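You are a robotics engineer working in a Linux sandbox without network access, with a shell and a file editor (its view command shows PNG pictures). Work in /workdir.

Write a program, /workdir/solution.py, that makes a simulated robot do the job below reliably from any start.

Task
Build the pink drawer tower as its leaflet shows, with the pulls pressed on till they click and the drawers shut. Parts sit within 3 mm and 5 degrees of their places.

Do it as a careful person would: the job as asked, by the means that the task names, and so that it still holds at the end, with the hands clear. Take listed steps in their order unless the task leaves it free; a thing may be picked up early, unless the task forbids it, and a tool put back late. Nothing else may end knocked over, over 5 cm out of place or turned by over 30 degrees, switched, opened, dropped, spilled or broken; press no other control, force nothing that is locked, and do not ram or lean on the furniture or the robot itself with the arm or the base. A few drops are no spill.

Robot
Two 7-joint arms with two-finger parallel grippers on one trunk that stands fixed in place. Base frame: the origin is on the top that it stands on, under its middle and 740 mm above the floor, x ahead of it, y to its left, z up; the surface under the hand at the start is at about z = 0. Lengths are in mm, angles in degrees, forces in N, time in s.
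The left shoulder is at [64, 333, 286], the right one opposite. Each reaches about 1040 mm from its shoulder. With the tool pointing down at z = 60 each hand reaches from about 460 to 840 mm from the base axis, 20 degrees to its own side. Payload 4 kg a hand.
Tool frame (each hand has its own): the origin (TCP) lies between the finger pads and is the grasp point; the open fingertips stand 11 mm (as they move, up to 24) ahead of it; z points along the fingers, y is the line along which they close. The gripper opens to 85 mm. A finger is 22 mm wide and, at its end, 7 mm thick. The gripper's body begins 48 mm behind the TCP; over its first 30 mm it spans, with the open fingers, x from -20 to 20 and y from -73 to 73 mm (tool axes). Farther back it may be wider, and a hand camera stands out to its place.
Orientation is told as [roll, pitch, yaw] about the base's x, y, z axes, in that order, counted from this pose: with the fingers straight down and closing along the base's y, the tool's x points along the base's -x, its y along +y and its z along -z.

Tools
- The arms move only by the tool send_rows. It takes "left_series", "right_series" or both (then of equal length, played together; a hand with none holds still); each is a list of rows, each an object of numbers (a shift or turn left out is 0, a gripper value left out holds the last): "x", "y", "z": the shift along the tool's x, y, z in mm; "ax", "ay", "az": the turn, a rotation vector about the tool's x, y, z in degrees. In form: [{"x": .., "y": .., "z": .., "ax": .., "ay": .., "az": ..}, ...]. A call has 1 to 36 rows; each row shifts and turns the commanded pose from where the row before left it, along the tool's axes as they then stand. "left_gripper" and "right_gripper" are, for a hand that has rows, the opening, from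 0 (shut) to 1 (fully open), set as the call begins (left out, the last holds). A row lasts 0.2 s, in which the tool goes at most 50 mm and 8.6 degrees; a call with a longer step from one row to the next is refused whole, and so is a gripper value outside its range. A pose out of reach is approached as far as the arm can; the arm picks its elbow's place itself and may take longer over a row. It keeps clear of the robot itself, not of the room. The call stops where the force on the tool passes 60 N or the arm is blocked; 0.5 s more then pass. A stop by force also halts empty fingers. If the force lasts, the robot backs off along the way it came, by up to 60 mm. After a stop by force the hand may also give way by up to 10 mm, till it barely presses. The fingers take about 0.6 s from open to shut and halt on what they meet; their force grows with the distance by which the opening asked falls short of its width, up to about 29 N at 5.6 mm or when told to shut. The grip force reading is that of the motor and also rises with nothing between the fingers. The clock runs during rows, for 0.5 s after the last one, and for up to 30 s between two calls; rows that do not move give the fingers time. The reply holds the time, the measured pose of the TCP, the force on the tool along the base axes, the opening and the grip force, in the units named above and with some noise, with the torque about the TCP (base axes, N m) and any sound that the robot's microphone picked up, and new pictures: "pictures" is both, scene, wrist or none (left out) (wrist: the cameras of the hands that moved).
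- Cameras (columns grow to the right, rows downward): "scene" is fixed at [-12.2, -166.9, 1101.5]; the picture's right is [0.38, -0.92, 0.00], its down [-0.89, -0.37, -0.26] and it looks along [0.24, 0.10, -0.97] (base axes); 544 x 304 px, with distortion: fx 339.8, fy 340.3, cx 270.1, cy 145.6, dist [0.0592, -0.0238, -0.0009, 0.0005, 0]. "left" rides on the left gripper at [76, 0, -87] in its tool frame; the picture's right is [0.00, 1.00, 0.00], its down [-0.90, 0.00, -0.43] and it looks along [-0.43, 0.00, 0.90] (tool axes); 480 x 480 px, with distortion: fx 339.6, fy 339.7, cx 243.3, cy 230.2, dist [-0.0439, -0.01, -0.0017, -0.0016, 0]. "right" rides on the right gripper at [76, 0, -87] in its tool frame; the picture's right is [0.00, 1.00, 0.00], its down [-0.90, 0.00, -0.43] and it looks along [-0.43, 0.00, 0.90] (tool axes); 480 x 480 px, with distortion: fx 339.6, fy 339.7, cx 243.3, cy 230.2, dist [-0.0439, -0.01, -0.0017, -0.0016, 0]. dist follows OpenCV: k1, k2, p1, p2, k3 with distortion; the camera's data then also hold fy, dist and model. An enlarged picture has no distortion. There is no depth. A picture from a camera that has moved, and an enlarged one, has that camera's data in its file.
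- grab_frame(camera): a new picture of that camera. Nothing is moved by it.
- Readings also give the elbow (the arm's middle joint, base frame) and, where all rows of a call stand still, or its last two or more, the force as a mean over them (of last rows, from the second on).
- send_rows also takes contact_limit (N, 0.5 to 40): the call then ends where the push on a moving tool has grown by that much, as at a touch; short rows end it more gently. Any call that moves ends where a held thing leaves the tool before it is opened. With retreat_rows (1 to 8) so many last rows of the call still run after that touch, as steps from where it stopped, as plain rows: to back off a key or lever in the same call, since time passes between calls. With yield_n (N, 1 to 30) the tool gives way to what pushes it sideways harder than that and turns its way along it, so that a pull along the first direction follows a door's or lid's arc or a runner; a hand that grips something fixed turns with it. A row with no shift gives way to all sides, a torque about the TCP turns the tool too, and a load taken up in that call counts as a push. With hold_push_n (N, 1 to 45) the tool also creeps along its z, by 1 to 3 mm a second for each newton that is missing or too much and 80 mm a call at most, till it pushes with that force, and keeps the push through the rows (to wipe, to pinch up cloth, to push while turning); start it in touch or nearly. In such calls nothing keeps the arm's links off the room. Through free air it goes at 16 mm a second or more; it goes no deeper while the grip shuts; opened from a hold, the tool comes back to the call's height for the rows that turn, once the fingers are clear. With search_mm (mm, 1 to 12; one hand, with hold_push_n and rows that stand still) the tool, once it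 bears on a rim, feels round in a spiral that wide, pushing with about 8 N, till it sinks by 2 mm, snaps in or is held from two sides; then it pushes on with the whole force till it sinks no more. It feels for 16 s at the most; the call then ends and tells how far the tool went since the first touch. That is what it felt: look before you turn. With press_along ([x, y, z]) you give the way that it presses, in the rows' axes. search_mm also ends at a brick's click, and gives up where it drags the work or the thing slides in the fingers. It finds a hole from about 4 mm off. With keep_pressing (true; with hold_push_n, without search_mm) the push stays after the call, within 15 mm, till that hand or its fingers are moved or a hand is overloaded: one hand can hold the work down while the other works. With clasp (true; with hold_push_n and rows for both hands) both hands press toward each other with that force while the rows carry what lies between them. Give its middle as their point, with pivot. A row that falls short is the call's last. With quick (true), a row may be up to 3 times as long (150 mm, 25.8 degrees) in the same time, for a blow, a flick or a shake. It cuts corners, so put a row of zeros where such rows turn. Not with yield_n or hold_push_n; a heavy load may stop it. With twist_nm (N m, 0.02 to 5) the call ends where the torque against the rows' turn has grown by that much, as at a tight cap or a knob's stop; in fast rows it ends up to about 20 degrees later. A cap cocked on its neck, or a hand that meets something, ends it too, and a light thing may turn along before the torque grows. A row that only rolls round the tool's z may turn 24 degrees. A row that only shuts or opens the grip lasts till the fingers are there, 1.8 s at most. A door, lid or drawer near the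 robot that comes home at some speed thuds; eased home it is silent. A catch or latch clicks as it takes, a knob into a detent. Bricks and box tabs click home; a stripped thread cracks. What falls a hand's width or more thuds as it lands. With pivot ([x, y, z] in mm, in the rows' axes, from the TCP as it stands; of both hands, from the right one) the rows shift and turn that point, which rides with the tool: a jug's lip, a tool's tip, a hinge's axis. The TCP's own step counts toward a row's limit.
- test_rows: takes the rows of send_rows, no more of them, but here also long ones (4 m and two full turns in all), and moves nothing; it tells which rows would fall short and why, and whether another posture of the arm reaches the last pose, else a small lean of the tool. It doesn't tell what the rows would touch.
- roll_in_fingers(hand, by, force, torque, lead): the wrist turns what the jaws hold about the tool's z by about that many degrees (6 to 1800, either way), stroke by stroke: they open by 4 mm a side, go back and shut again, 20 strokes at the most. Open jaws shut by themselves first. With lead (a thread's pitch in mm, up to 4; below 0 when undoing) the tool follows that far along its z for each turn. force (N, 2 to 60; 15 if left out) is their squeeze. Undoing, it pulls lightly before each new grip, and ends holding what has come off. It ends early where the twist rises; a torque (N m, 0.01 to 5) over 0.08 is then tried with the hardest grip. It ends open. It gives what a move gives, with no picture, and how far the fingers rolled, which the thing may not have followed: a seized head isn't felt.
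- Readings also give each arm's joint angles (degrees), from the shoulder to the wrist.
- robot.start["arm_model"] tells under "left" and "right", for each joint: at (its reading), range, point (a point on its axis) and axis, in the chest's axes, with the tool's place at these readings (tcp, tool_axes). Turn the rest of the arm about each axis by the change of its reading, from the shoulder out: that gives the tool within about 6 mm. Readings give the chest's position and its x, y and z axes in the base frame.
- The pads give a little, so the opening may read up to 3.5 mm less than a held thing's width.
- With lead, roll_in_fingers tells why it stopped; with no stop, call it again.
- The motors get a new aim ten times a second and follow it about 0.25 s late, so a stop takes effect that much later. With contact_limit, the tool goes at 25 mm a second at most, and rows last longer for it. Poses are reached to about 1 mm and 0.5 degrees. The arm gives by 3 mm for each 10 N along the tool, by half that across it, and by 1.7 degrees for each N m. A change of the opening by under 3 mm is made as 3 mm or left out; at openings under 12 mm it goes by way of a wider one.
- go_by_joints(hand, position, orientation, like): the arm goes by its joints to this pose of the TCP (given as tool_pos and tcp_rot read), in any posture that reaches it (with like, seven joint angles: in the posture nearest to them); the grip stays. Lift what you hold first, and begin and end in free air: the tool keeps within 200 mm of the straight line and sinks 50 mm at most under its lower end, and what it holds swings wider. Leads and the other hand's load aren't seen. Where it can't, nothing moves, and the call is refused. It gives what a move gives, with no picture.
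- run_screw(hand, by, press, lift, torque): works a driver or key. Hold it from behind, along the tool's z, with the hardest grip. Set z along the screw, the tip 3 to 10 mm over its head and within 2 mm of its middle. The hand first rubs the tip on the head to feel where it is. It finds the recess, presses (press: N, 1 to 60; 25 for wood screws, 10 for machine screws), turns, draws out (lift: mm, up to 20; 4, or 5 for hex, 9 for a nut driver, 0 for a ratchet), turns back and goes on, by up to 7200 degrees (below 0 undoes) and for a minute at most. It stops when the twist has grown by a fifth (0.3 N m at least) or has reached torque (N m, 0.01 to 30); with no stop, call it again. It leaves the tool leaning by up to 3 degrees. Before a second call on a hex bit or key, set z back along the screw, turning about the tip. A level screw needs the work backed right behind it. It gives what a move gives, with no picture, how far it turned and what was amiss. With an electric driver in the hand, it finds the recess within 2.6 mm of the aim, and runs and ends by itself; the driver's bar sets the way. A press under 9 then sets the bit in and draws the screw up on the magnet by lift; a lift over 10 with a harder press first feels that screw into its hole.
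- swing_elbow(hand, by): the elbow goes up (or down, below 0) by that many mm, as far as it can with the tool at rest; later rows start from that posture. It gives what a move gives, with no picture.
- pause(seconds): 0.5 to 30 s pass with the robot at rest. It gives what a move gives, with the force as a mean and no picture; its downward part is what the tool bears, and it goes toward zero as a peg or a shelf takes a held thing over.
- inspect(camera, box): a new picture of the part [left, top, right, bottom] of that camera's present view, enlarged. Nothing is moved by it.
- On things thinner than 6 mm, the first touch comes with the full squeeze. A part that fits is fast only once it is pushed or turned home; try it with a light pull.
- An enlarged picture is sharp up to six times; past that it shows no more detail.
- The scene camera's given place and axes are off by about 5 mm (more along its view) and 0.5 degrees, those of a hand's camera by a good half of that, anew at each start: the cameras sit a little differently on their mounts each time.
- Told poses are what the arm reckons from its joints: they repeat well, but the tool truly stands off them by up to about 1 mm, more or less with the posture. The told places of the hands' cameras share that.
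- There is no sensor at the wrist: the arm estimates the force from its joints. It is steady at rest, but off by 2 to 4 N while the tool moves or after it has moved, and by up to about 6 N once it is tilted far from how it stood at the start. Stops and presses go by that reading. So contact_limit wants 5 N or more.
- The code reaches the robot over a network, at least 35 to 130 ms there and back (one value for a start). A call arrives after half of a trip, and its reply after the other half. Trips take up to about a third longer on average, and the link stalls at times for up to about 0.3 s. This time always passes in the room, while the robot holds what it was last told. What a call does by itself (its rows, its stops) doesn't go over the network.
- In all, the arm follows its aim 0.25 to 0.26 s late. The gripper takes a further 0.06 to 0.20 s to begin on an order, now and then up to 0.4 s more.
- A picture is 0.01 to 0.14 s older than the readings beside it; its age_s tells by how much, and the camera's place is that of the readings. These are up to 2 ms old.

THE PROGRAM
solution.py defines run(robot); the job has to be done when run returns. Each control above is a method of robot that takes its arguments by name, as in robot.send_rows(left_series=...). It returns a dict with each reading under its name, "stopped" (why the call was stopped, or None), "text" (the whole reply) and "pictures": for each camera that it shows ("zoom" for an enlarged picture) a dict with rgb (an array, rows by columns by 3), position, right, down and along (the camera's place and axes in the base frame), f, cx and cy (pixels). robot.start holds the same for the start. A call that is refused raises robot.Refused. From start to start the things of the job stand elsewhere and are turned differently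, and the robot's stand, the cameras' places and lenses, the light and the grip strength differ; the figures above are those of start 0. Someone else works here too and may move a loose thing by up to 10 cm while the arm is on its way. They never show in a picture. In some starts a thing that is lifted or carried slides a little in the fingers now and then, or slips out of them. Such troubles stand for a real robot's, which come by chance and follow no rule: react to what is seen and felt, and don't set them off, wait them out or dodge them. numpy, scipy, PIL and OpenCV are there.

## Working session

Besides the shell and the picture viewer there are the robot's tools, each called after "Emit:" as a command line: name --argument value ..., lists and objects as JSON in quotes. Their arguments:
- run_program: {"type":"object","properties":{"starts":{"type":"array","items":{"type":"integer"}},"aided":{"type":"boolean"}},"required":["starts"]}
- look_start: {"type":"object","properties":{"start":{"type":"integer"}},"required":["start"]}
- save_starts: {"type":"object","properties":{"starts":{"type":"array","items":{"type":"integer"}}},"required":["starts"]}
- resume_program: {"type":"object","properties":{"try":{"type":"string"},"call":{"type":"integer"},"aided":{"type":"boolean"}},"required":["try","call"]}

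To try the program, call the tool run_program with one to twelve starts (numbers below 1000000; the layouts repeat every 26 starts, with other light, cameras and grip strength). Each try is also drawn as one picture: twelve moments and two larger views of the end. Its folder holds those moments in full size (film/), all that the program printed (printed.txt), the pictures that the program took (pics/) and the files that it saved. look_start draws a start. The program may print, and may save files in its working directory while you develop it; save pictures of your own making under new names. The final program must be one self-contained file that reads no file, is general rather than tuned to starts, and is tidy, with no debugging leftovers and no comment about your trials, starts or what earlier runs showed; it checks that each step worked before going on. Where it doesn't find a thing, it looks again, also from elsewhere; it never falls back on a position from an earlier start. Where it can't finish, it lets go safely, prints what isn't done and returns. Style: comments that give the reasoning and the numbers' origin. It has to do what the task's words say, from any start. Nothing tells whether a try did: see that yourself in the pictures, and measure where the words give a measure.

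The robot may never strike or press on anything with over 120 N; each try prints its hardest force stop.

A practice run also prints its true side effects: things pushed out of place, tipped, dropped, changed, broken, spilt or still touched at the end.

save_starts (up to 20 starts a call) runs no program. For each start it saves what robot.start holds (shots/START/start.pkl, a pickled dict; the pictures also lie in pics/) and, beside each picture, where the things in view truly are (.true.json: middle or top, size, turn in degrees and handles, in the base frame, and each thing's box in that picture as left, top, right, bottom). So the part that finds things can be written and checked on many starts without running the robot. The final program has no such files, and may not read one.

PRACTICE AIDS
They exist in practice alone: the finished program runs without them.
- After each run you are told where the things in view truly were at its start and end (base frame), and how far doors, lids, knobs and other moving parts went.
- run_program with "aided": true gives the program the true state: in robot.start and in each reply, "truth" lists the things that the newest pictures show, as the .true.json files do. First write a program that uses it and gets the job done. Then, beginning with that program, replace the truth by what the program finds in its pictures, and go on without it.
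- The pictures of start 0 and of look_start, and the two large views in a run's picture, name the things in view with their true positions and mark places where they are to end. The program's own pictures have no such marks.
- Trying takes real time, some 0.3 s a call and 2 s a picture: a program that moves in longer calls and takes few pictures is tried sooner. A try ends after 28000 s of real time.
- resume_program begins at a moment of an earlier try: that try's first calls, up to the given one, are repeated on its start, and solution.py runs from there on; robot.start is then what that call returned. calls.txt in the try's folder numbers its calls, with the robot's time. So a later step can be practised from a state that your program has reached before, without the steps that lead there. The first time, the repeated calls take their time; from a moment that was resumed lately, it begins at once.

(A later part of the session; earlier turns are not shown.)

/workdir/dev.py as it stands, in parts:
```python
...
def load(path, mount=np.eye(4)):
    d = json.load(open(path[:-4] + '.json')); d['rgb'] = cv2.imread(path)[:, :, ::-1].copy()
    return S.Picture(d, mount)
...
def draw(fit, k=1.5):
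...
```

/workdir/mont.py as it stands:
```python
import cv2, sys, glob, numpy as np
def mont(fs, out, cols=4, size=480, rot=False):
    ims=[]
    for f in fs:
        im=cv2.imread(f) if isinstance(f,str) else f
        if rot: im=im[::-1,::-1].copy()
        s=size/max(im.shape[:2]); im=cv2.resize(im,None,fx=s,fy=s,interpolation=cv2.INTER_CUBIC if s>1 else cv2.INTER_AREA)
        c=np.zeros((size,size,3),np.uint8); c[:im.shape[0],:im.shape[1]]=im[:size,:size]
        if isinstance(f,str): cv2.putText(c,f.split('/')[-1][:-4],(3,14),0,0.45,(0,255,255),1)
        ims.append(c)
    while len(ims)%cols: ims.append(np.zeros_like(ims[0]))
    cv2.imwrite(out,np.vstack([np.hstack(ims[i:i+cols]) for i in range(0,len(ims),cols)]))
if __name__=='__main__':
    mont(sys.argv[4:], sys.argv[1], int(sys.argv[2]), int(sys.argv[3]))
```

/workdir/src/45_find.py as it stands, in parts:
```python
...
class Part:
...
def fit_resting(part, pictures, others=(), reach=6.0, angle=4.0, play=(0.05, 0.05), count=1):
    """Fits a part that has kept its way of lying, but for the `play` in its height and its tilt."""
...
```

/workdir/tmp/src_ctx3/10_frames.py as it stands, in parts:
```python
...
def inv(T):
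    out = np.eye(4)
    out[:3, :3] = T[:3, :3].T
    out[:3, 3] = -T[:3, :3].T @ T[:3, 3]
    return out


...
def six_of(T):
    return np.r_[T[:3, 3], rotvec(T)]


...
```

Emit:
run_program --starts '[28,36,41,44]'

```text
start 28: the program ran to its end; ended at 1203 s after 401 calls; force stops 0; side effects: none; picture: runs/021_start28/film.png
truly, at the start (base frame, mm): tower base middle [285.0, -65.0, 9.0], turned -149.0 degrees; side wall middle [304.0, 53.0, 33.0], turned -82.0 degrees; side wall middle [299.0, 92.0, 33.0], turned -82.0 degrees; tower drawer middle [289.0, -199.0, 15.0], turned -90.0 degrees; drawer divider middle [411.0, -324.0, 17.0], turned -90.0 degrees; tower shelf middle [469.0, 104.0, 9.0], turned 89.0 degrees; side wall middle [294.0, 132.0, 33.0], turned -82.0 degrees; side wall middle [288.0, 172.0, 33.0], turned -82.0 degrees; tower drawer middle [305.0, -297.0, 15.0], turned -89.0 degrees; drawer divider middle [455.0, -324.0, 17.0], turned -90.0 degrees; tower shelf middle [531.0, 272.0, 9.0], turned -98.0 degrees; side wall middle [283.0, 211.0, 33.0], turned -82.0 degrees; side wall middle [278.0, 251.0, 33.0], turned -82.0 degrees; tower drawer middle [440.0, -186.0, 15.0], turned -164.0 degrees; drawer divider middle [499.0, -324.0, 17.0], turned -90.0 degrees; tower top middle [463.0, -36.0, 8.0], turned -100.0 degrees
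truly, at the end (base frame, mm): tower base middle [285.0, -65.0, 9.0], turned -150.0 degrees; side wall middle [324.0, -43.0, 34.0], turned 30.0 degrees; side wall middle [246.0, -88.0, 34.0], turned 30.0 degrees; tower drawer middle [282.0, -60.0, 24.0], turned -150.0 degrees; drawer divider middle [411.0, -324.0, 17.0], turned -90.0 degrees; tower shelf middle [469.0, 104.0, 9.0], turned 89.0 degrees; side wall middle [294.0, 132.0, 33.0], turned -82.0 degrees; side wall middle [288.0, 172.0, 33.0], turned -82.0 degrees; tower drawer middle [305.0, -297.0, 15.0], turned -89.0 degrees; drawer divider middle [455.0, -324.0, 17.0], turned -90.0 degrees; tower shelf middle [531.0, 272.0, 9.0], turned -98.0 degrees; side wall middle [283.0, 211.0, 33.0], turned -82.0 degrees; side wall middle [278.0, 251.0, 33.0], turned -82.0 degrees; tower drawer middle [440.0, -186.0, 15.0], turned -164.0 degrees; drawer divider middle [499.0, -324.0, 17.0], turned -90.0 degrees; tower top middle [463.0, -36.0, 8.0], turned -100.0 degrees
", line 2123, in persist
    raise reason
  File "solution.py", line 2119, in persist
    return action(*arguments)
  File "solution.py", line 2149, in install
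    hands.take(plan)
    ~~~~~~~~~~^^^^^^
  File "solution.py", line 1935, in take
    self.watch.examine(part, arm, planned @ plan.grip)
    ~~~~~~~~~~~~~~~~~~^^^^^^^^^^^^^^^^^^^^^^^^^^^^^^^^
  File "solution.py", line 1791, in examine
    raise Setback(f'a {part.kind} is not where it was')
<run_path>.Setback: a pull is not where it was

start 36: the program ran to its end; ended at 1439 s after 706 calls; force stops 0; side effects: none; picture: runs/021_start36/film.png
truly, at the start (base frame, mm): tower base middle [284.0, -25.0, 9.0], turned -83.0 degrees; side wall middle [288.0, 83.0, 33.0], turned -87.0 degrees; side wall middle [286.0, 123.0, 33.0], turned -87.0 degrees; tower drawer middle [209.0, -162.0, 15.0], turned -108.0 degrees; drawer divider middle [409.0, -327.0, 17.0], turned -90.0 degrees; tower shelf middle [453.0, 87.0, 9.0], turned -106.0 degrees; side wall middle [284.0, 163.0, 33.0], turned -87.0 degrees; side wall middle [282.0, 203.0, 33.0], turned -87.0 degrees; tower drawer middle [196.0, -284.0, 15.0], turned -91.0 degrees; drawer divider middle [453.0, -328.0, 17.0], turned -90.0 degrees; tower shelf middle [466.0, 252.0, 9.0], turned -159.0 degrees; side wall middle [280.0, 243.0, 33.0], turned -87.0 degrees; side wall middle [277.0, 283.0, 33.0], turned -87.0 degrees; tower drawer middle [430.0, -193.0, 15.0], turned -72.0 degrees; drawer divider middle [497.0, -328.0, 17.0], turned -90.0 degrees; tower top middle [456.0, -60.0, 8.0], turned -92.0 degrees
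truly, at the end (base frame, mm): tower drawer middle [280.0, -23.0, 24.0], turned -83.0 degrees; side wall middle [284.0, 22.0, 76.0], turned 97.0 degrees; side wall middle [295.0, -67.0, 76.0], turned 97.0 degrees; tower drawer middle [278.0, -25.0, 66.0], turned -83.0 degrees; drawer divider middle [283.0, -25.0, 68.0], turned 97.0 degrees; tower shelf middle [290.0, -23.0, 94.0], turned -83.0 degrees; side wall middle [273.0, 56.0, 12.0], turned 93.0 degrees; side wall middle [284.0, 22.0, 118.0], turned 97.0 degrees; tower drawer middle [430.0, -193.0, 15.0], turned -72.0 degrees; drawer divider middle [499.0, -328.0, 17.0], turned -90.0 degrees; tower top middle [456.0, -60.0, 8.0], turned -92.0 degrees; brush cup middle [311.0, -306.0, 24.0], turned -63.0 degrees; drawer pull middle [221.0, -31.0, 25.0], turned -83.0 degrees; drawer pull middle [363.0, -332.0, 11.0], turned 97.0 degrees; drawer pull middle [219.0, -32.0, 67.0], turned -84.0 degrees; peg board middle [283.0, 184.0, 7.0], turned -87.0 degrees
tion.py", line 2182, in build
    self.persist(self.install, step, [])
    ~~~~~~~~~~~~^^^^^^^^^^^^^^^^^^^^^^^^
  File "solution.py", line 2123, in persist
    raise reason
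  File "solution.py", line 2119, in persist
    return action(*arguments)
  File "solution.py", line 2145, in install
    plan = self.choose(STEPS[step], seats, tried)
  File "solution.py", line 2101, in choose
    raise Setback(f'no {kind} can be brought to its place')
<run_path>.Setback: no wall can be brought to its place

start 41: the program ran to its end; ended at 2546 s after 1486 calls; force stops 0; side effects: dt deck2 is still touched; picture: runs/021_start41/film.png
truly, at the start (base frame, mm): tower base middle [346.0, 5.0, 9.0], turned -90.0 degrees; side wall middle [286.0, 140.0, 33.0], turned -80.0 degrees; side wall middle [279.0, 179.0, 33.0], turned -80.0 degrees; tower drawer middle [184.0, -95.0, 15.0], turned 150.0 degrees; drawer divider middle [411.0, -274.0, 17.0], turned -90.0 degrees; tower shelf middle [447.0, 169.0, 9.0], turned -87.0 degrees; side wall middle [272.0, 219.0, 33.0], turned -80.0 degrees; side wall middle [265.0, 258.0, 33.0], turned -80.0 degrees; tower drawer middle [244.0, -250.0, 15.0], turned -92.0 degrees; drawer divider middle [455.0, -274.0, 17.0], turned -90.0 degrees; tower shelf middle [547.0, 314.0, 9.0], turned 168.0 degrees; side wall middle [258.0, 297.0, 33.0], turned -80.0 degrees; side wall middle [250.0, 337.0, 33.0], turned -80.0 degrees; tower drawer middle [435.0, -150.0, 15.0], turned 2.0 degrees; drawer divider middle [499.0, -274.0, 17.0], turned -90.0 degrees; tower top middle [480.0, -2.0, 8.0], turned -90.0 degrees
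truly, at the end (base frame, mm): tower drawer middle [334.0, 4.0, 108.0], turned -91.0 degrees; tower shelf middle [341.0, 2.0, 94.0], turned -91.0 degrees; side wall middle [343.0, 48.0, 118.0], turned 89.0 degrees; side wall middle [340.0, -43.0, 118.0], turned 89.0 degrees; tower drawer middle [324.0, 3.0, 66.0], turned -91.0 degrees; drawer divider middle [340.0, 7.0, 123.0], turned 80.0 degrees; tower top middle [344.0, 2.0, 165.0], turned -91.0 degrees; brush cup middle [326.0, -361.0, 24.0], turned 151.0 degrees; drawer pull middle [275.0, 5.0, 109.0], turned -92.0 degrees; drawer pull middle [264.0, 4.0, 67.0], turned -91.0 degrees; peg board middle [268.0, 237.0, 7.0], turned -79.0 degrees; tower leaflet middle [644.0, -10.0, 133.0], turned -90.0 degrees; slotted board middle [459.0, -300.0, 6.0], turned -90.0 degrees; cotton bud bundle middle [465.0, -570.0, 36.0], turned -90.0 degrees; toner bottle middle [465.0, -475.0, 35.0], turned -90.0 degrees; pad tube middle [290.0, -510.0, 39.0], turned -90.0 degrees

    self.persist(self.install, step, [])
    ~~~~~~~~~~~~^^^^^^^^^^^^^^^^^^^^^^^^
  File "solution.py", line 2123, in persist
    raise reason
  File "solution.py", line 2119, in persist
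    return action(*arguments)
  File "solution.py", line 2140, in install
    self.lay_aside(tried[-1].arm)
    ~~~~~~~~~~~~~~^^^^^^^^^^^^^^^
  File "solution.py", line 2134, in lay_aside
    raise Setback(f'there is no room to lay the {part.kind} down')
<run_path>.Setback: there is no room to lay the top down

start 44: the program ran to its end; ended at 1371 s after 676 calls; force stops 0; side effects: none; picture: runs/021_start44/film.png
truly, at the start (base frame, mm): tower base middle [319.0, 270.0, 9.0], turned -91.0 degrees; side wall middle [210.0, 371.0, 33.0], turned -101.0 degrees; side wall middle [217.0, 410.0, 33.0], turned -101.0 degrees; tower drawer middle [168.0, 132.0, 15.0], turned 53.0 degrees; drawer divider middle [415.0, 0.0, 17.0], turned -99.0 degrees; tower shelf middle [469.0, 357.0, 9.0], turned -96.0 degrees; side wall middle [225.0, 449.0, 33.0], turned -101.0 degrees; side wall middle [232.0, 489.0, 33.0], turned -101.0 degrees; tower drawer middle [165.0, -41.0, 15.0], turned -40.0 degrees; drawer divider middle [459.0, -6.0, 17.0], turned -99.0 degrees; tower shelf middle [434.0, 507.0, 9.0], turned 166.0 degrees; side wall middle [240.0, 528.0, 33.0], turned -101.0 degrees; side wall middle [247.0, 567.0, 33.0], turned -101.0 degrees; tower drawer middle [461.0, 121.0, 15.0], turned -88.0 degrees; drawer divider middle [502.0, -13.0, 17.0], turned -99.0 degrees; tower top middle [458.0, 232.0, 8.0], turned -89.0 degrees
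truly, at the end (base frame, mm): tower base middle [319.0, 270.0, 9.0], turned -92.0 degrees; side wall middle [321.0, 315.0, 34.0], turned -92.0 degrees; side wall middle [318.0, 225.0, 34.0], turned -92.0 degrees; tower drawer middle [312.0, 271.0, 24.0], turned -92.0 degrees; tower shelf middle [320.0, 270.0, 52.0], turned -92.0 degrees; side wall middle [321.0, 315.0, 76.0], turned -92.0 degrees; side wall middle [318.0, 225.0, 76.0], turned -92.0 degrees; tower drawer middle [313.0, 270.0, 108.0], turned -92.0 degrees; tower shelf middle [320.0, 270.0, 94.0], turned -92.0 degrees; side wall middle [321.0, 315.0, 118.0], turned -92.0 degrees; side wall middle [318.0, 225.0, 118.0], turned -92.0 degrees; tower drawer middle [312.0, 271.0, 66.0], turned -92.0 degrees; tower top middle [319.0, 270.0, 135.0], turned -92.0 degrees; brush cup middle [342.0, 270.0, 156.0], turned -172.0 degrees; drawer pull middle [254.0, 272.0, 109.0], turned -92.0 degrees; peg board middle [228.0, 468.0, 7.0], turned -101.0 degrees
", line 2123, in persist
    raise reason
  File "solution.py", line 2119, in persist
    return action(*arguments)
  File "solution.py", line 2169, in shut
    self.hands.push_in(pull, out + 0.7)
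    ~~~~~~~~~~~~~~~~~~^^^^^^^^^^^^^^^^^
  File "solution.py", line 2037, in push_in
    arm, tool = self.fingertip(tips, way)
                ~~~~~~~~~~~~~~^^^^^^^^^^^
  File "solution.py", line 2013, in fingertip
    raise Setback('no finger can get there')
<run_path>.Setback: no finger can get there
```

```bash
cd /workdir; for r in 28 36 41 44; do echo == $r; tail -1 runs/021_start$r/log.txt | cut -c1-20; grep -o '^\[ *[0-9]* *[0-9]*\]' runs/021_start$r/log.txt | tail -1; W=420 ./sm 021_start$r; done
```

```text
== 28

[1090  1203]
 found Counter({'wall': 6, 'drawer': 3, 'divider': 3, 'pull': 3, 'shelf': 2, 'top': 1, 'base': 1, 'cu found Counter({'wall': 6, 'drawer': 3, 'divider': 3, 'pull': 3, 'shelf': 2, 'top': 1, 'base': 1, 'cu se.69 se.53 se.58 se.30(f004)
1: wall R w12 c0.17 se.71 ha.58 to.71 v1 to.81 ch.65 ok
2: wall L w12 c0.23 se.73 ha.63 SLID[-3,0,-1,0,0,0] to.68 TM[-1.9,-1.6,0.1,-0.1] v0 to.73 ch.69 CK[1.6,-0.2,0.1,-0.2,-2.2,-0.1]
3: drawer L w2.8 c0.15 se.71 ha.56 to.71 v-1 to.72 ch.65 ok
4: pull R w26.0 c5.02 STOP se.32(f020) se.27(f021) <a pull is not where it was> refound pull [ 434. -436. 8. 18. 32. 116.] -> [ 446. -430. 8. 26. -19. -70.] se.28(f022) pull R w26.0 c4.9 STOP se.36(f023) se.31(f024) <a pull is not where it was> refound pull [ 446. -430. 8. 26. -19. -70.] -> [ 446. -430. 8. 26. -19. -69.] se.27(f025) pull R w26.0 c6.37 STOP se.29(f026) se.27(f027) <a pull is not where it was> refound 
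== 36

[1326  1438]
 found Counter({'wall': 6, 'drawer': 3, 'divider': 3, 'pull': 3, 'shelf': 2, 'top': 1, 'base': 1, 'cu found Counter({'wall': 6, 'drawer': 3, 'divider': 3, 'pull': 3, 'shelf': 2, 'top': 1, 'base': 1, 'cu se.76 se.36(f002) se.29(f003) se.41
1: wall R w12 c0.02 se.56 ha.44 to.67 TM[-1.6,-4.1,4.3,-0.1] v-2 to.74 ch.68 ok
2: wall R w12 c0.17 se.59 ha.34(f011) to.39(f012) TM[-2.2,-1.1,-3.1,0.4] v6 <the wall does not go in> ha.58 SLID[0,0,-4,0,-1,-1] to.63 TM[1.3,0.2,3.7,0.3] v1 to.50 TM[-2.1,0.3,-5.0,0.3] ch.69 CK[1.9,0.2,4.0,0.8,0.3,-0.2] to.59 TM[-1.5,2.2,-0.3,-0.3] ch.70 CK[1.2,1.1,3.3,0.1,-0.1,0.1] to.65 TM[4.2,4.2,5.7,-0.0] ch.72 ok
3: drawer L w2.8 c0.15 se.73 ha.52 to.70 TM[0.9,-2.7,-4.9,0.0] v-0 to.70 ch.69 ok
4: pull R w26.0 c1.75 se.48 ha.56 SLID[-2,0,-3,0,-2,0] to.36(f028) TM[-0.6,-2.7,0.8,-0.0] ho.51 v10 <the pull does not go in> ha.57 to.47 ho.48 v8 "heard: snap" v3 to.47 TM[-0.2,2.1,-2.3,-0.3] ho.50 ch.53 ok
5: divider R w3.0 c0.04 se.75 ha.65 to.42 TM[-4.3,1.4,0.9,0.3] ho.48 v25 <the divider does not go in> ha.62 to.37(f041) ho.43 v24 v-2 to.71 TM[1.0,0.5,4.3,0.1] ho.58 ch.66 CK[-2.1,0.4,-0.6,-0.1,0.0,-0.1]
6: shelf R w26.5 c0.24 se.36(f046) se.39(f047) <a shelf is not where it was> refound shelf [ 455. 88. 0. 0. -0. -105.] -> [ 453. 89. 0. -0. 0. -105.] se.32(f048) shelf R w19.5 c0.3 se.42 ha.65 SLID[1,0,-5,0,0,0] to.71 v0 ch.62 ok
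7: wall R w12 c0.17 se.60 ha.45 to.62 TM[3.4,-3.9,-0.0,0.0] v-2 to.63 ch.63 ok
8: wall R w12 c0.17 se.54 ha.45 to.54 v-2 to.56 ch.61 ok
9: drawer L w2.8 c0.16 se.71 ha.57 to.67 TM[2.2,3.6,-3.6,-0.0] v-1 to.70 ch.67 ok
10: pull R w26.0 c1.75 se.49 ha.41 to.40 TM[-0.0,4.4,0.1,-0.2] ho.44 v7 <the pull does not go in> ha.47 SLID[2,0,-4,0,-3,0] to.39(f073) TM[-0.0,3.0,-0.3,-1.0] ho.39(f074) "heard: snap" v4 to.72 TM[-3.2,0.2,-0.2,-0.3] ho.85 ch.61 ok
11: divider R w3.0 c0.03 se.75 ha.50 SLID[-7,1,-3,0,0,1] to.39(f080) TM[-2.8,-4.5,0.8,0.5] ho.28(f081) <something is in the way of the divider> ha.57 to.44 TM[2.5,1.6,1.4,0.2] ho.43 <something is in the way of the divider> ha.56 to.44 TM[-2.1,-0.8,-1.2,-0.3] ho.36(f087) <something is in the way of the divider> ha.50 v4 divider L w3.0 c0.1 se.83 <the divider lies otherwise than planned for> divider R w3.0 c0.07 se.78 
12: shelf R w26.5 c0.28 se.40 ha.62 SLID[0,0,-4,-1,-1,0] to.46 TM[-2.5,-4.5,2.6,-0.1] v3 <the shelf does not go in> ha.61 to.64 TM[-1.6,0.1,3.5,0.0] v1 ch.62 ok
13: wall R w12 c0.17 se.48 ha.32(f110) SLID[-3,0,3,0,-5,0] to.62 v-3 to.43 TM[-0.8,1.3,-5.0,-0.6] ch.32(f113) CK[3.4,-3.0,1.0,0.9,-0.1,-0.1] to.61 TM[1.2,1.7,1.0,0.4] ch.63 CK[-1.1,-4.1,1.3,0.2,-0.3,0.9] to.56 TM[1.6,1.4,0.4,0.1] ch.65 CK[-1.1,-3.9,0.4,0.1,-0.3,0.7] se.34(f118) <the wall does not sit right> refound wall [286. 21. 94. -0. -0. -82.] -> [356. -21. 8. -0. 0. 8.] se.13(f119) wall R w12 c0.02 se.55 ha.42 t
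14: <no wall can be brought to its place> <no wall can be brought to its place> <no wall can be brought to its place> <no wall can be brought to its place> <no wall can be brought to its place> <no wall can be brought to its place> <no wall can be brought to its place> <no wall can be brought to its place> <no wall can be brought to its place> <no wall can be brought to its place> <no wall can be brought to its place
== 41

[2350  2546]
 found Counter({'wall': 6, 'drawer': 3, 'pull': 3, 'divider': 3, 'shelf': 2, 'top': 1, 'base': 1, 'cu found Counter({'wall': 6, 'drawer': 3, 'pull': 3, 'divider': 3, 'shelf': 2, 'top': 1, 'base': 1, 'cu se.64 se.44 se.51 se.70
1: wall R w12 c0.17 se.64 ha.39(f006) to.76 TM[-1.9,0.1,2.3,-0.1] v5 <the wall does not go in> ha.38(f008) to.76 v5 v3 v8 v7 v6 <the wall does not go in> ha.41 to.76 TM[1.2,-1.6,-0.1,-0.4] v7 v6 v4 v4 v4 v7 v6 v6 v7 <the wall does not go in> ha.44 SLID[-11,1,16,1,-17,1] v-2 wall R w12 c0.02 se.66 ha.35(f014) to.70 TM[2.7,-1.8,0.6,0.4] v-0 to.76 TM[1.5,-0.6,-1.9,-1.1] ch.68 ok
2: wall R w12 c0.17 se.63 ha.53 to.69 TM[-2.2,-0.3,2.0,0.0] v-0 to.71 TM[-0.7,-0.6,-2.1,0.2] ch.66 CK[1.6,-0.1,1.3,-0.3,-2.4,0.4]
3: drawer L w2.8 c0.1 se.75 ha.47 to.72 TM[1.1,-0.2,-1.5,0.1] v0 to.70 ch.66 ok
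4: pull R w26.0 c1.92 se.52 ha.36(f029) SLID[-4,0,-2,0,2,0] to.74 TM[-0.8,1.2,2.7,0.1] ho.69 "heard: snap" v-1 to.67 ho.70 ch.57 ok
5: divider R w3.0 c0.03 se.72 ha.55 SLID[-5,1,-1,0,-7,1] to.68 ho.56 v21 <the divider does not go in> ha.71 to.63 ho.65 v18 v13 v15 v11 v8 <the divider does not go in> ha.75 to.67 ho.66 v8 v8 v8 v8 v8 v7 v9 v7 v8 <the divider does not go in> ha.46 v-6 divider R w3.0 c0.03 se.56 <the divider lies otherwise than planned for> divider L w3.0 c0.19 se.50 <the divider lies otherwise than planned for> divider L w3.0 c0.85 s
6: shelf L w26.5 c0.24 se.61 ha.63 to.71 TM[-1.8,-1.3,0.2,-0.1] v0 ch.60 ok
7: wall R w12 c0.17 se.63 ha.53 to.67 TM[-1.5,1.1,2.1,0.0] v-1 to.67 ch.62 ok
8: wall R w12 c0.17 se.63 ha.59 to.60 v-2 to.66 TM[-0.0,-0.6,-2.2,-0.1] ch.63 ok
9: drawer L w2.8 c0.15 se.71 ha.45 to.65 v0 to.72 ch.71 ok
10: pull R w26.0 c1.74 se.52 ha.64 to.75 TM[-1.1,1.4,2.4,0.1] ho.69 "heard: snap" v-0 to.61 TM[-0.0,-0.4,-2.1,-0.0] ho.61 ch.55 ok
11: divider R w3.0 c0.03 se.75 ha.50 to.69 TM[0.8,0.1,2.1,-0.0] ho.57 v24 <the divider does not go in> ha.70 to.68 ho.62 v11 v10 v10 v10 v6 <the divider does not go in> ha.64 to.69 ho.54 v8 v7 v8 v7 v7 v7 v7 v7 v8 <the divider does not go in> ha.63 SLID[-2,0,-8,0,10,0] v4 divider L w3.0 c0.03 se.82 <the divider lies otherwise than planned for> divider L w3.0 c0.03 se.79 ha.17(f105) to.70 TM[2.1,-1.5,-2.3,-0.1] ho.61 
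12: shelf L w26.5 c0.24 se.65 ha.64 to.68 TM[0.5,-1.1,-1.9,0.3] v-0 ch.63 ok
13: wall R w12 c0.18 se.63 ha.52 to.64 TM[-1.7,1.4,1.7,-0.0] v-2 to.65 ch.62 ok
14: wall R w12 c0.16 se.60 ha.52 to.66 v-3 to.48 TM[2.1,-0.1,-2.3,-0.1] ch.62 CK[-2.4,-0.4,2.0,-0.5,-0.9,0.2] to.71 TM[-1.4,-0.1,2.5,0.2] ch.72 ok
15: drawer L w2.8 c0.1 se.70 ha.59 to.65 TM[1.3,-0.6,-3.5,-0.1] v-0 to.64 ch.68 ok
16: pull R w26.0 c2.58 se.36(f143) se.56 ha.53 SLID[-2,0,-3,0,-1,0] to.75 TM[-2.2,1.4,3.2,-0.1] ho.65 "heard: snap" v-0 to.61 TM[-0.2,-0.1,-2.1,-0.1] ho.62 ch.67 ok
17: divider R w3.0 c0.03 se.74 ha.56 SLID[-6,1,0,0,-5,1] to.67 TM[1.4,0.2,2.0,0.2] ho.53 v9 <the divider does not go in> ha.75 to.69 ho.66 v9 v8 v9 v8 v8 <the divider does not go in> ha.77 to.61 ho.65 v9 v8 v9 v8 v8 v8 v9 v7 v8 <the divider does not go in> ha.46 v-6 divider L w3.0 c0.03 se.43 ha.70 to.69 TM[-0.8,-0.8,-1.6,-0.3] ho.54 v-0 to.71 ho.64 ch.19(f168) CK[-0.8,2.6,0.4,0.3,0.3,-0.4] to.70 ho.67 ch.79 ok
18: top L w18.4 c0.43 se.69 ha.64 to.67 <something is in the way of the top> ha.65 to.68 v17 v17 v17 v17 v17 <the top does not go in> ha.67 SLID[0,0,-1,0,5,0] to.70 v20 v20 v19 v20 v19 v19 v19 v19 v18 <the top does not go in> <there is no room to lay the top down> <there is no room to lay the top down> <there is no room to lay the top down> <there is no room to lay the top down> <there is no room to lay the top down>
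== 44

[1236  1371]
 found Counter({'wall': 6, 'drawer': 3, 'divider': 3, 'pull': 3, 'shelf': 2, 'top': 1, 'base': 1, 'cu found Counter({'wall': 6, 'drawer': 3, 'divider': 3, 'pull': 3, 'shelf': 2, 'top': 1, 'base': 1, 'cu se.74 se.62 se.64 se.50
1: wall L w12 c1.49 se.71 ha.45 to.74 v0 to.76 ch.65 ok
2: wall L w12 c1.38 se.68 ha.50 to.62 v0 to.67 ch.59 ok
3: drawer R w2.8 c0.14 se.74 ha.49 to.70 TM[0.1,0.9,1.7,0.2] v-0 to.71 ch.70 ok
4: pull R w26.0 c1.76 se.51 ha.34(f021) to.75 ho.67 "heard: snap" v-0 to.57 ho.63 ch.62 ok
5: divider R w3.0 c0.03 se.76 ha.67 to.71 ho.65 v-0 to.73 ho.64 ch.76 CK[-2.1,0.3,-0.4,-0.0,0.1,-0.2]
6: shelf R w19.5 c1.41 se.67 ha.64 to.72 v0 ch.68 ok
7: wall L w12 c1.0 se.71 ha.46 to.55 TM[1.2,-0.6,-1.6,0.1] v-0 to.59 ch.62 ok
8: wall L w12 c0.74 se.75 ha.60 to.57 v0 to.58 ch.58 ok
9: drawer R w2.8 c0.21 se.76 ha.53 to.61 v-1 to.71 ch.69 ok
10: pull R w26.0 c1.91 se.64 ha.75 SLID[-2,0,-1,0,4,0] to.73 ho.64 v0 "heard: snap" pressed [ 0.4 1.2 -10.3] snap to.65 ho.63 ch.74 ok
11: divider R w3.0 c0.03 se.77 ha.64 to.67 ho.63 v-0 to.70 ho.68 ch.65 ok
12: shelf L w26.5 c0.38 se.60 ha.61 to.60 v-0 ch.58 ok
13: wall L w12 c0.47 se.67 ha.52 to.57 v0 to.54 ch.61 ok
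14: wall L w12 c0.15 se.66 ha.58 to.57 v1 to.57 ch.61 ok
15: drawer L w2.8 c0.11 se.75 ha.50 to.58 v0 to.66 ch.62 ok
16: pull R w26.0 c2.46 se.66 ha.72 to.64 TM[-0.6,1.6,1.7,-0.1] ho.59 "heard: snap" v1 to.85 ho.00(f091) ch.65 ok
17: divider R w3.0 c0.1 se.77 ha.63 to.67 ho.58 v-0 to.70 ho.65 ch.67 CK[-1.9,-0.2,-0.3,0.1,0.0,-0.3]
18: top L w18.4 c0.23 se.71 ha.65 to.69 v0 ch.61 ok
19: cup L w42 c0.01 se.50 ha.49 SLID[-3,0,1,0,0,0] to.63 v-1 to.65 ch.51 ok
20: to.70 TM[0.0,0.8,1.7,-0.1] ho.30(f110) drawer 0 is out by 1.93 <no finger can get there> to.70 ho.48 drawer 0 is out by 1.83 <no finger can get there> to.70 ho.49 drawer 0 is out by 1.84 <no finger can get there> to.71 ho.32(f116) drawer 0 is out by 1.77 <no finger can get there> to.70 ho.45 drawer 0 is out by 1.77 <no finger can get there> to.65 ho.62 drawer 0 is out by 1.31 to.69 TM[-0.8,0.1,1.6,0.0] ho.33(f122
```

```bash
cd /workdir; for r in 28 36 41 44; do echo == $r; grep -E "calibrate|mount" runs/021_start$r/log.txt | cut -c1-200; done; grep -hE "calibrate|mount" runs/020*/log.txt | cut -c1-200; grep -E "  part" runs/021_start36/log.txt | cut -c14-100 | head -22
```

```text
== 28
[ 118   129] calibrate left base [992, 183, 626, 217] [np.float64(0.76), np.float64(0.77), np.float64(0.76), np.float64(0.75)]
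[ 118   129]   mount [ 2.1  -0.21  1.16 -0.08  0.47  0.2 ] plate [ 284.28  -64.45   -0.37   -0.06    0.01 -149.3 ]
[ 139   170] calibrate right base [938, 161, 656, 184] [np.float64(0.74), np.float64(0.76), np.float64(0.73), np.float64(0.7)]
[ 139   170]   mount [ 0.59  3.43  1.26 -0.26  0.13  0.07] plate [ 284.87  -65.5    -0.08   -0.07    0.04 -149.23]
== 36
[ 109   129] calibrate left base [947, 128, 596, 119] [np.float64(0.74), np.float64(0.73), np.float64(0.67), np.float64(0.75)]
[ 109   129]   mount [ 1.38 -1.93 -0.02  0.04 -0.18 -0.16] plate [284.9  -25.89  -0.4   -0.04   0.01 -82.62]
[ 131   168] calibrate right base [418, 175, 349, 148] [np.float64(0.47), np.float64(0.48), np.float64(0.47)]
[ 131   168]   mount [ 1.35 -1.34  2.32 -0.39 -0.13 -0.01] plate [283.08 -24.67   0.02   0.13  -0.09 -82.74]
== 41
[ 120   137] calibrate left base [1038, 181, 485, 189] [np.float64(0.77), np.float64(0.77), np.float64(0.78), np.float64(0.75)]
[ 120   137]   mount [-1.04 -1.66  2.31 -0.08  0.01  0.02] plate [345.5    3.37  -0.17  -0.01   0.02 -90.09]
[ 145   184] calibrate right base [586, 172, 486, 190] [np.float64(0.49), np.float64(0.53), np.float64(0.62), np.float64(0.57)]
[ 145   184]   mount [ 2.92  0.63  1.79  0.61 -0.5   0.06] plate [345.25   3.95   0.54   0.07  -0.06 -90.09]
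== 44
[ 118   131] calibrate left shelf [1098, -46, 589, -59] [np.float64(0.63), np.float64(0.61), np.float64(0.59), np.float64(0.62)]
[ 118   131]   mount [ 1.63  2.45  1.8  -0.07 -0.33  0.05] plate [432.96 505.49  -0.41   0.01  -0.02 166.31]
[ 145   180] calibrate right base [1034, 195, 637, 187] [np.float64(0.76), np.float64(0.77), np.float64(0.79), np.float64(0.77)]
[ 145   180]   mount [-1.3   1.41  2.27  0.26 -0.01 -0.03] plate [318.92 269.55  -0.04  -0.03   0.02 -91.61]
[  93   161] calibrate left base [1040, 710] [np.float64(0.77), np.float64(0.79), np.float64(0.76), np.float64(0.76)]
[  93   161]   mount [ 1.46 -1.04  2.16  0.1   0.13  0.01] plate [218.67 -59.45  -7.97   0.04  -0.02 141.93]
[ 109   201] calibrate right top [1238, 867] [np.float64(0.73), np.float64(0.71), np.float64(0.71), np.float64(0.66)]
[ 109   201]   mount [ 2.16  0.78  1.22  0.16 -0.19 -0.07] plate [405.54 -50.17  -0.03  -0.05   0.06 -98.48]
[ 102   186] calibrate left base [679, 380] [np.float64(0.52), np.float64(0.75), np.float64(0.5), np.float64(0.6)]
[ 102   186]   mount [ 0.17 -0.76  3.4  -0.05  0.1  -0.05] plate [ 300.19  -73.46   -0.41    0.18   -0.1  -179.88]
[ 116   217] calibrate right base [946, 562] [np.float64(0.75), np.float64(0.7), np.float64(0.76), np.float64(0.69)]
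[ 116   217]   mount [ 3.86  1.09  0.14 -0.12  0.14 -0.02] plate [ 301.96  -73.93    0.18    0.     -0.03 -179.8 ]
  part shelf [468.1 251.9   0. ] -158.8 0.0 0.72
  part shelf [455.2  87.7   0. ] -105.4 0.0 0.67
  part top [457.2 -57.5   0. ] -91.4 0.0 0.53
  part base [284.2 -24.3   0. ] -82.7 0.0 0.67
  part wall [281.  242.5   8. ] 93.6 0.0 0.71
  part wall [277.7 283.    8. ] 93.6 0.0 0.66
  part drawer [ 435.9 -189.9    0. ] -71.8 0.0 0.62
  part wall [287.  125.1   8. ] 94.1 0.0 0.68
  part wall [283.9 202.9   8. ] 93.6 0.0 0.68
  part wall [290.7  83.1   8. ] 94.1 0.0 0.64
  part drawer [ 202.7 -283.1    0. ] -90.4 0.0 0.6
  part wall [285.3 162.8   8. ] 93.6 0.0 0.68
  part drawer [ 214.8 -160.9    0. ] -107.8 0.0 0.62
  part divider [ 410.9 -327.7    4. ] 89.9 0.0 0.71
  part divider [ 495.3 -328.3    4. ] 89.6 0.0 0.72
  part cup [ 311.6 -304.5    0. ] 84.3 0.0 0.58
  part divider [ 455.5 -324.7    4. ] 90.2 0.0 0.71
  part pull [ 648.9 -341.2    8.1] -75.4 30.4 0.73
  part pull [ 635.2 -420.3    8.1] -60.7 30.4 0.72
  part pull [ 364.6 -331.4    5.5] 100.6 90.0 0.67
  part board [ 453.5 -322.     0. ] -90.0 0.0 0.0
  part rack [281.  242.5   0. ] 93.6 0.0 0.0
```

```bash
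cd /workdir; cat > t17.py <<'E'
from dev import *
import sys, pickle
ims=[]
for run in sys.argv[1:]:
    d = glob.glob(f'runs/{run}*')[0]; st = pickle.load(open(d+'/ck01.pkl','rb')); base = st['parts'][st['tower'][0]][1]
    zs = sorted(glob.glob(d+'/pics/*zoom*.png'))[4:8]; print(zs)
    for z in zs:
        p = load(z); part = S.Part('base', base)
        f = S.fit_resting(part, [p], reach=9, play=(4,2)); g = S.fit_resting(part, [p], reach=12, play=(4,2), count=4)
        print(round(f.match,2), S.six_of(S.inv(base)@f.pose), round(g.match,2), S.six_of(S.inv(base)@g.pose))
        ims.append(draw(f,1)[0])
cv2.imwrite('tmp/m.png', np.vstack([np.hstack(ims[i:i+4]) for i in range(0,len(ims),4)]))
E
python3 t17.py 021_start36 021_start41
```

```text
['runs/021_start36/pics/063_zoom.png', 'runs/021_start36/pics/066_zoom.png', 'runs/021_start36/pics/068_zoom.png', 'runs/021_start36/pics/072_zoom.png']
0.45 [ 0.23 -0.55 -1.64  0.23  0.17  0.1 ] 0.46 [-2.75  0.62  2.96 -0.09  0.48 -0.06]
0.47 [-2.1  -2.51  2.6   0.08  0.12  0.01] 0.47 [-4.42 -2.47  2.64 -0.37 -0.09  0.08]
0.48 [-1.28 -3.09  4.58  5.2   1.35 -0.37] 0.77 [-0.94 -2.18  7.7   0.11  0.1   0.02]
0.47 [ 0.1  -0.74  3.16  4.27  1.18 -0.24] 0.7 [ 0.49  0.04  6.47 -1.09  0.37  0.05]
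['runs/021_start41/pics/074_zoom.png', 'runs/021_start41/pics/077_zoom.png', 'runs/021_start41/pics/081_zoom.png', 'runs/021_start41/pics/085_zoom.png']
0.48 [ 0.26 -1.75  2.52  2.29  0.72 -0.07] 0.75 [ 0.46 -0.88  4.36 -0.59 -0.18  0.28]
0.54 [-2.47 -1.34  2.42  2.42  0.24  0.39] 0.78 [-2.61 -0.31  4.44 -0.66  0.15  0.22]
0.62 [-0.14  1.68  4.01 -2.03 -0.23  0.2 ] 0.62 [-0.14  1.68  4.01 -2.03 -0.23  0.2 ]
0.57 [-2.47  0.09 -0.33  0.51  2.48  0.05] 0.57 [-2.4   0.11 -0.22  0.53  2.57  0.03]
```

View /workdir/tmp/m.png

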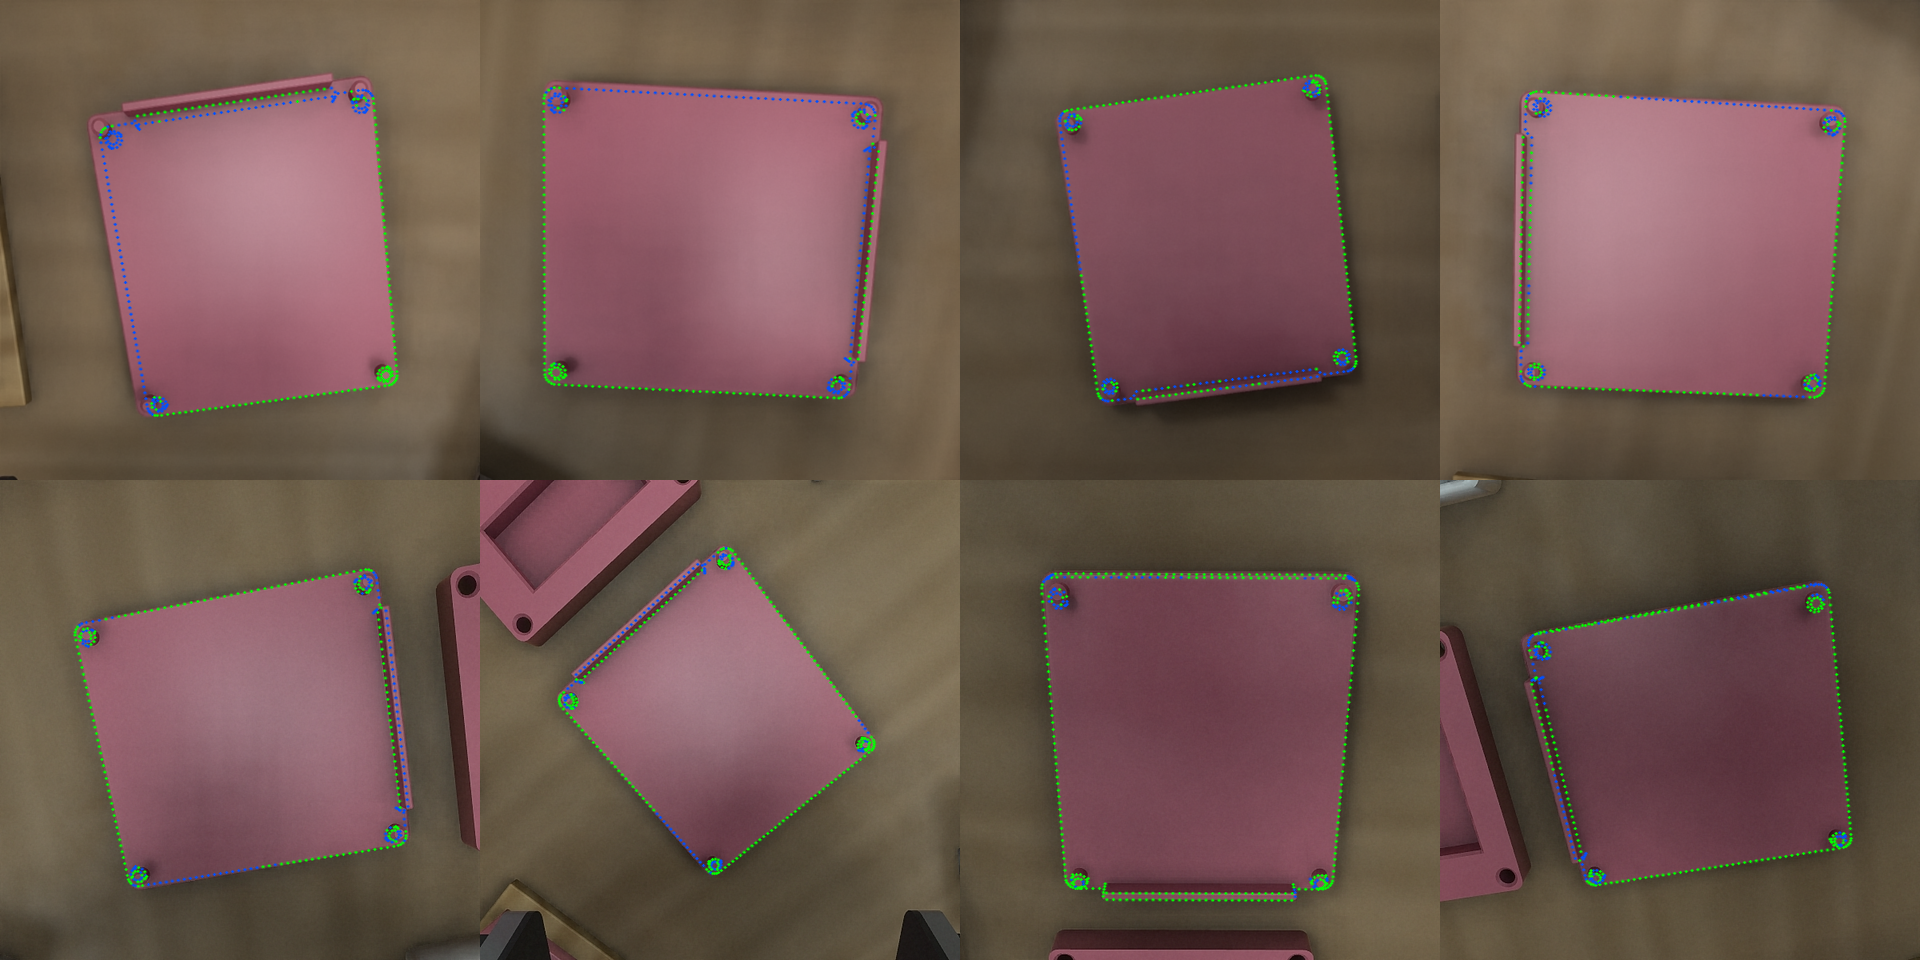

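```bash
cd /workdir; ls runs/021_start41/ | grep -E "f1(6[0-9]|7[0-5])" | tr '\n' ' '; python3 mont.py tmp/m.png 3 600 runs/021_start41/f16[3-5]*.jpg runs/021_start41/f168* runs/021_start41/f171* runs/021_start41/f174*
```

```text
f160_host0.jpg f161_hand_divider0.jpg f162_see_divider0.jpg f163_hand_divider0.jpg f164_tower0.jpg f165_host0.jpg f166_tower0.jpg f167_host0.jpg f168_check_divider0.jpg f169_tower0.jpg f170_host0.jpg f171_check_divider0.jpg f172_see_top0.jpg f173_hand_top0.jpg f174_tower0.jpg f175_hand_top0.jpg 
```

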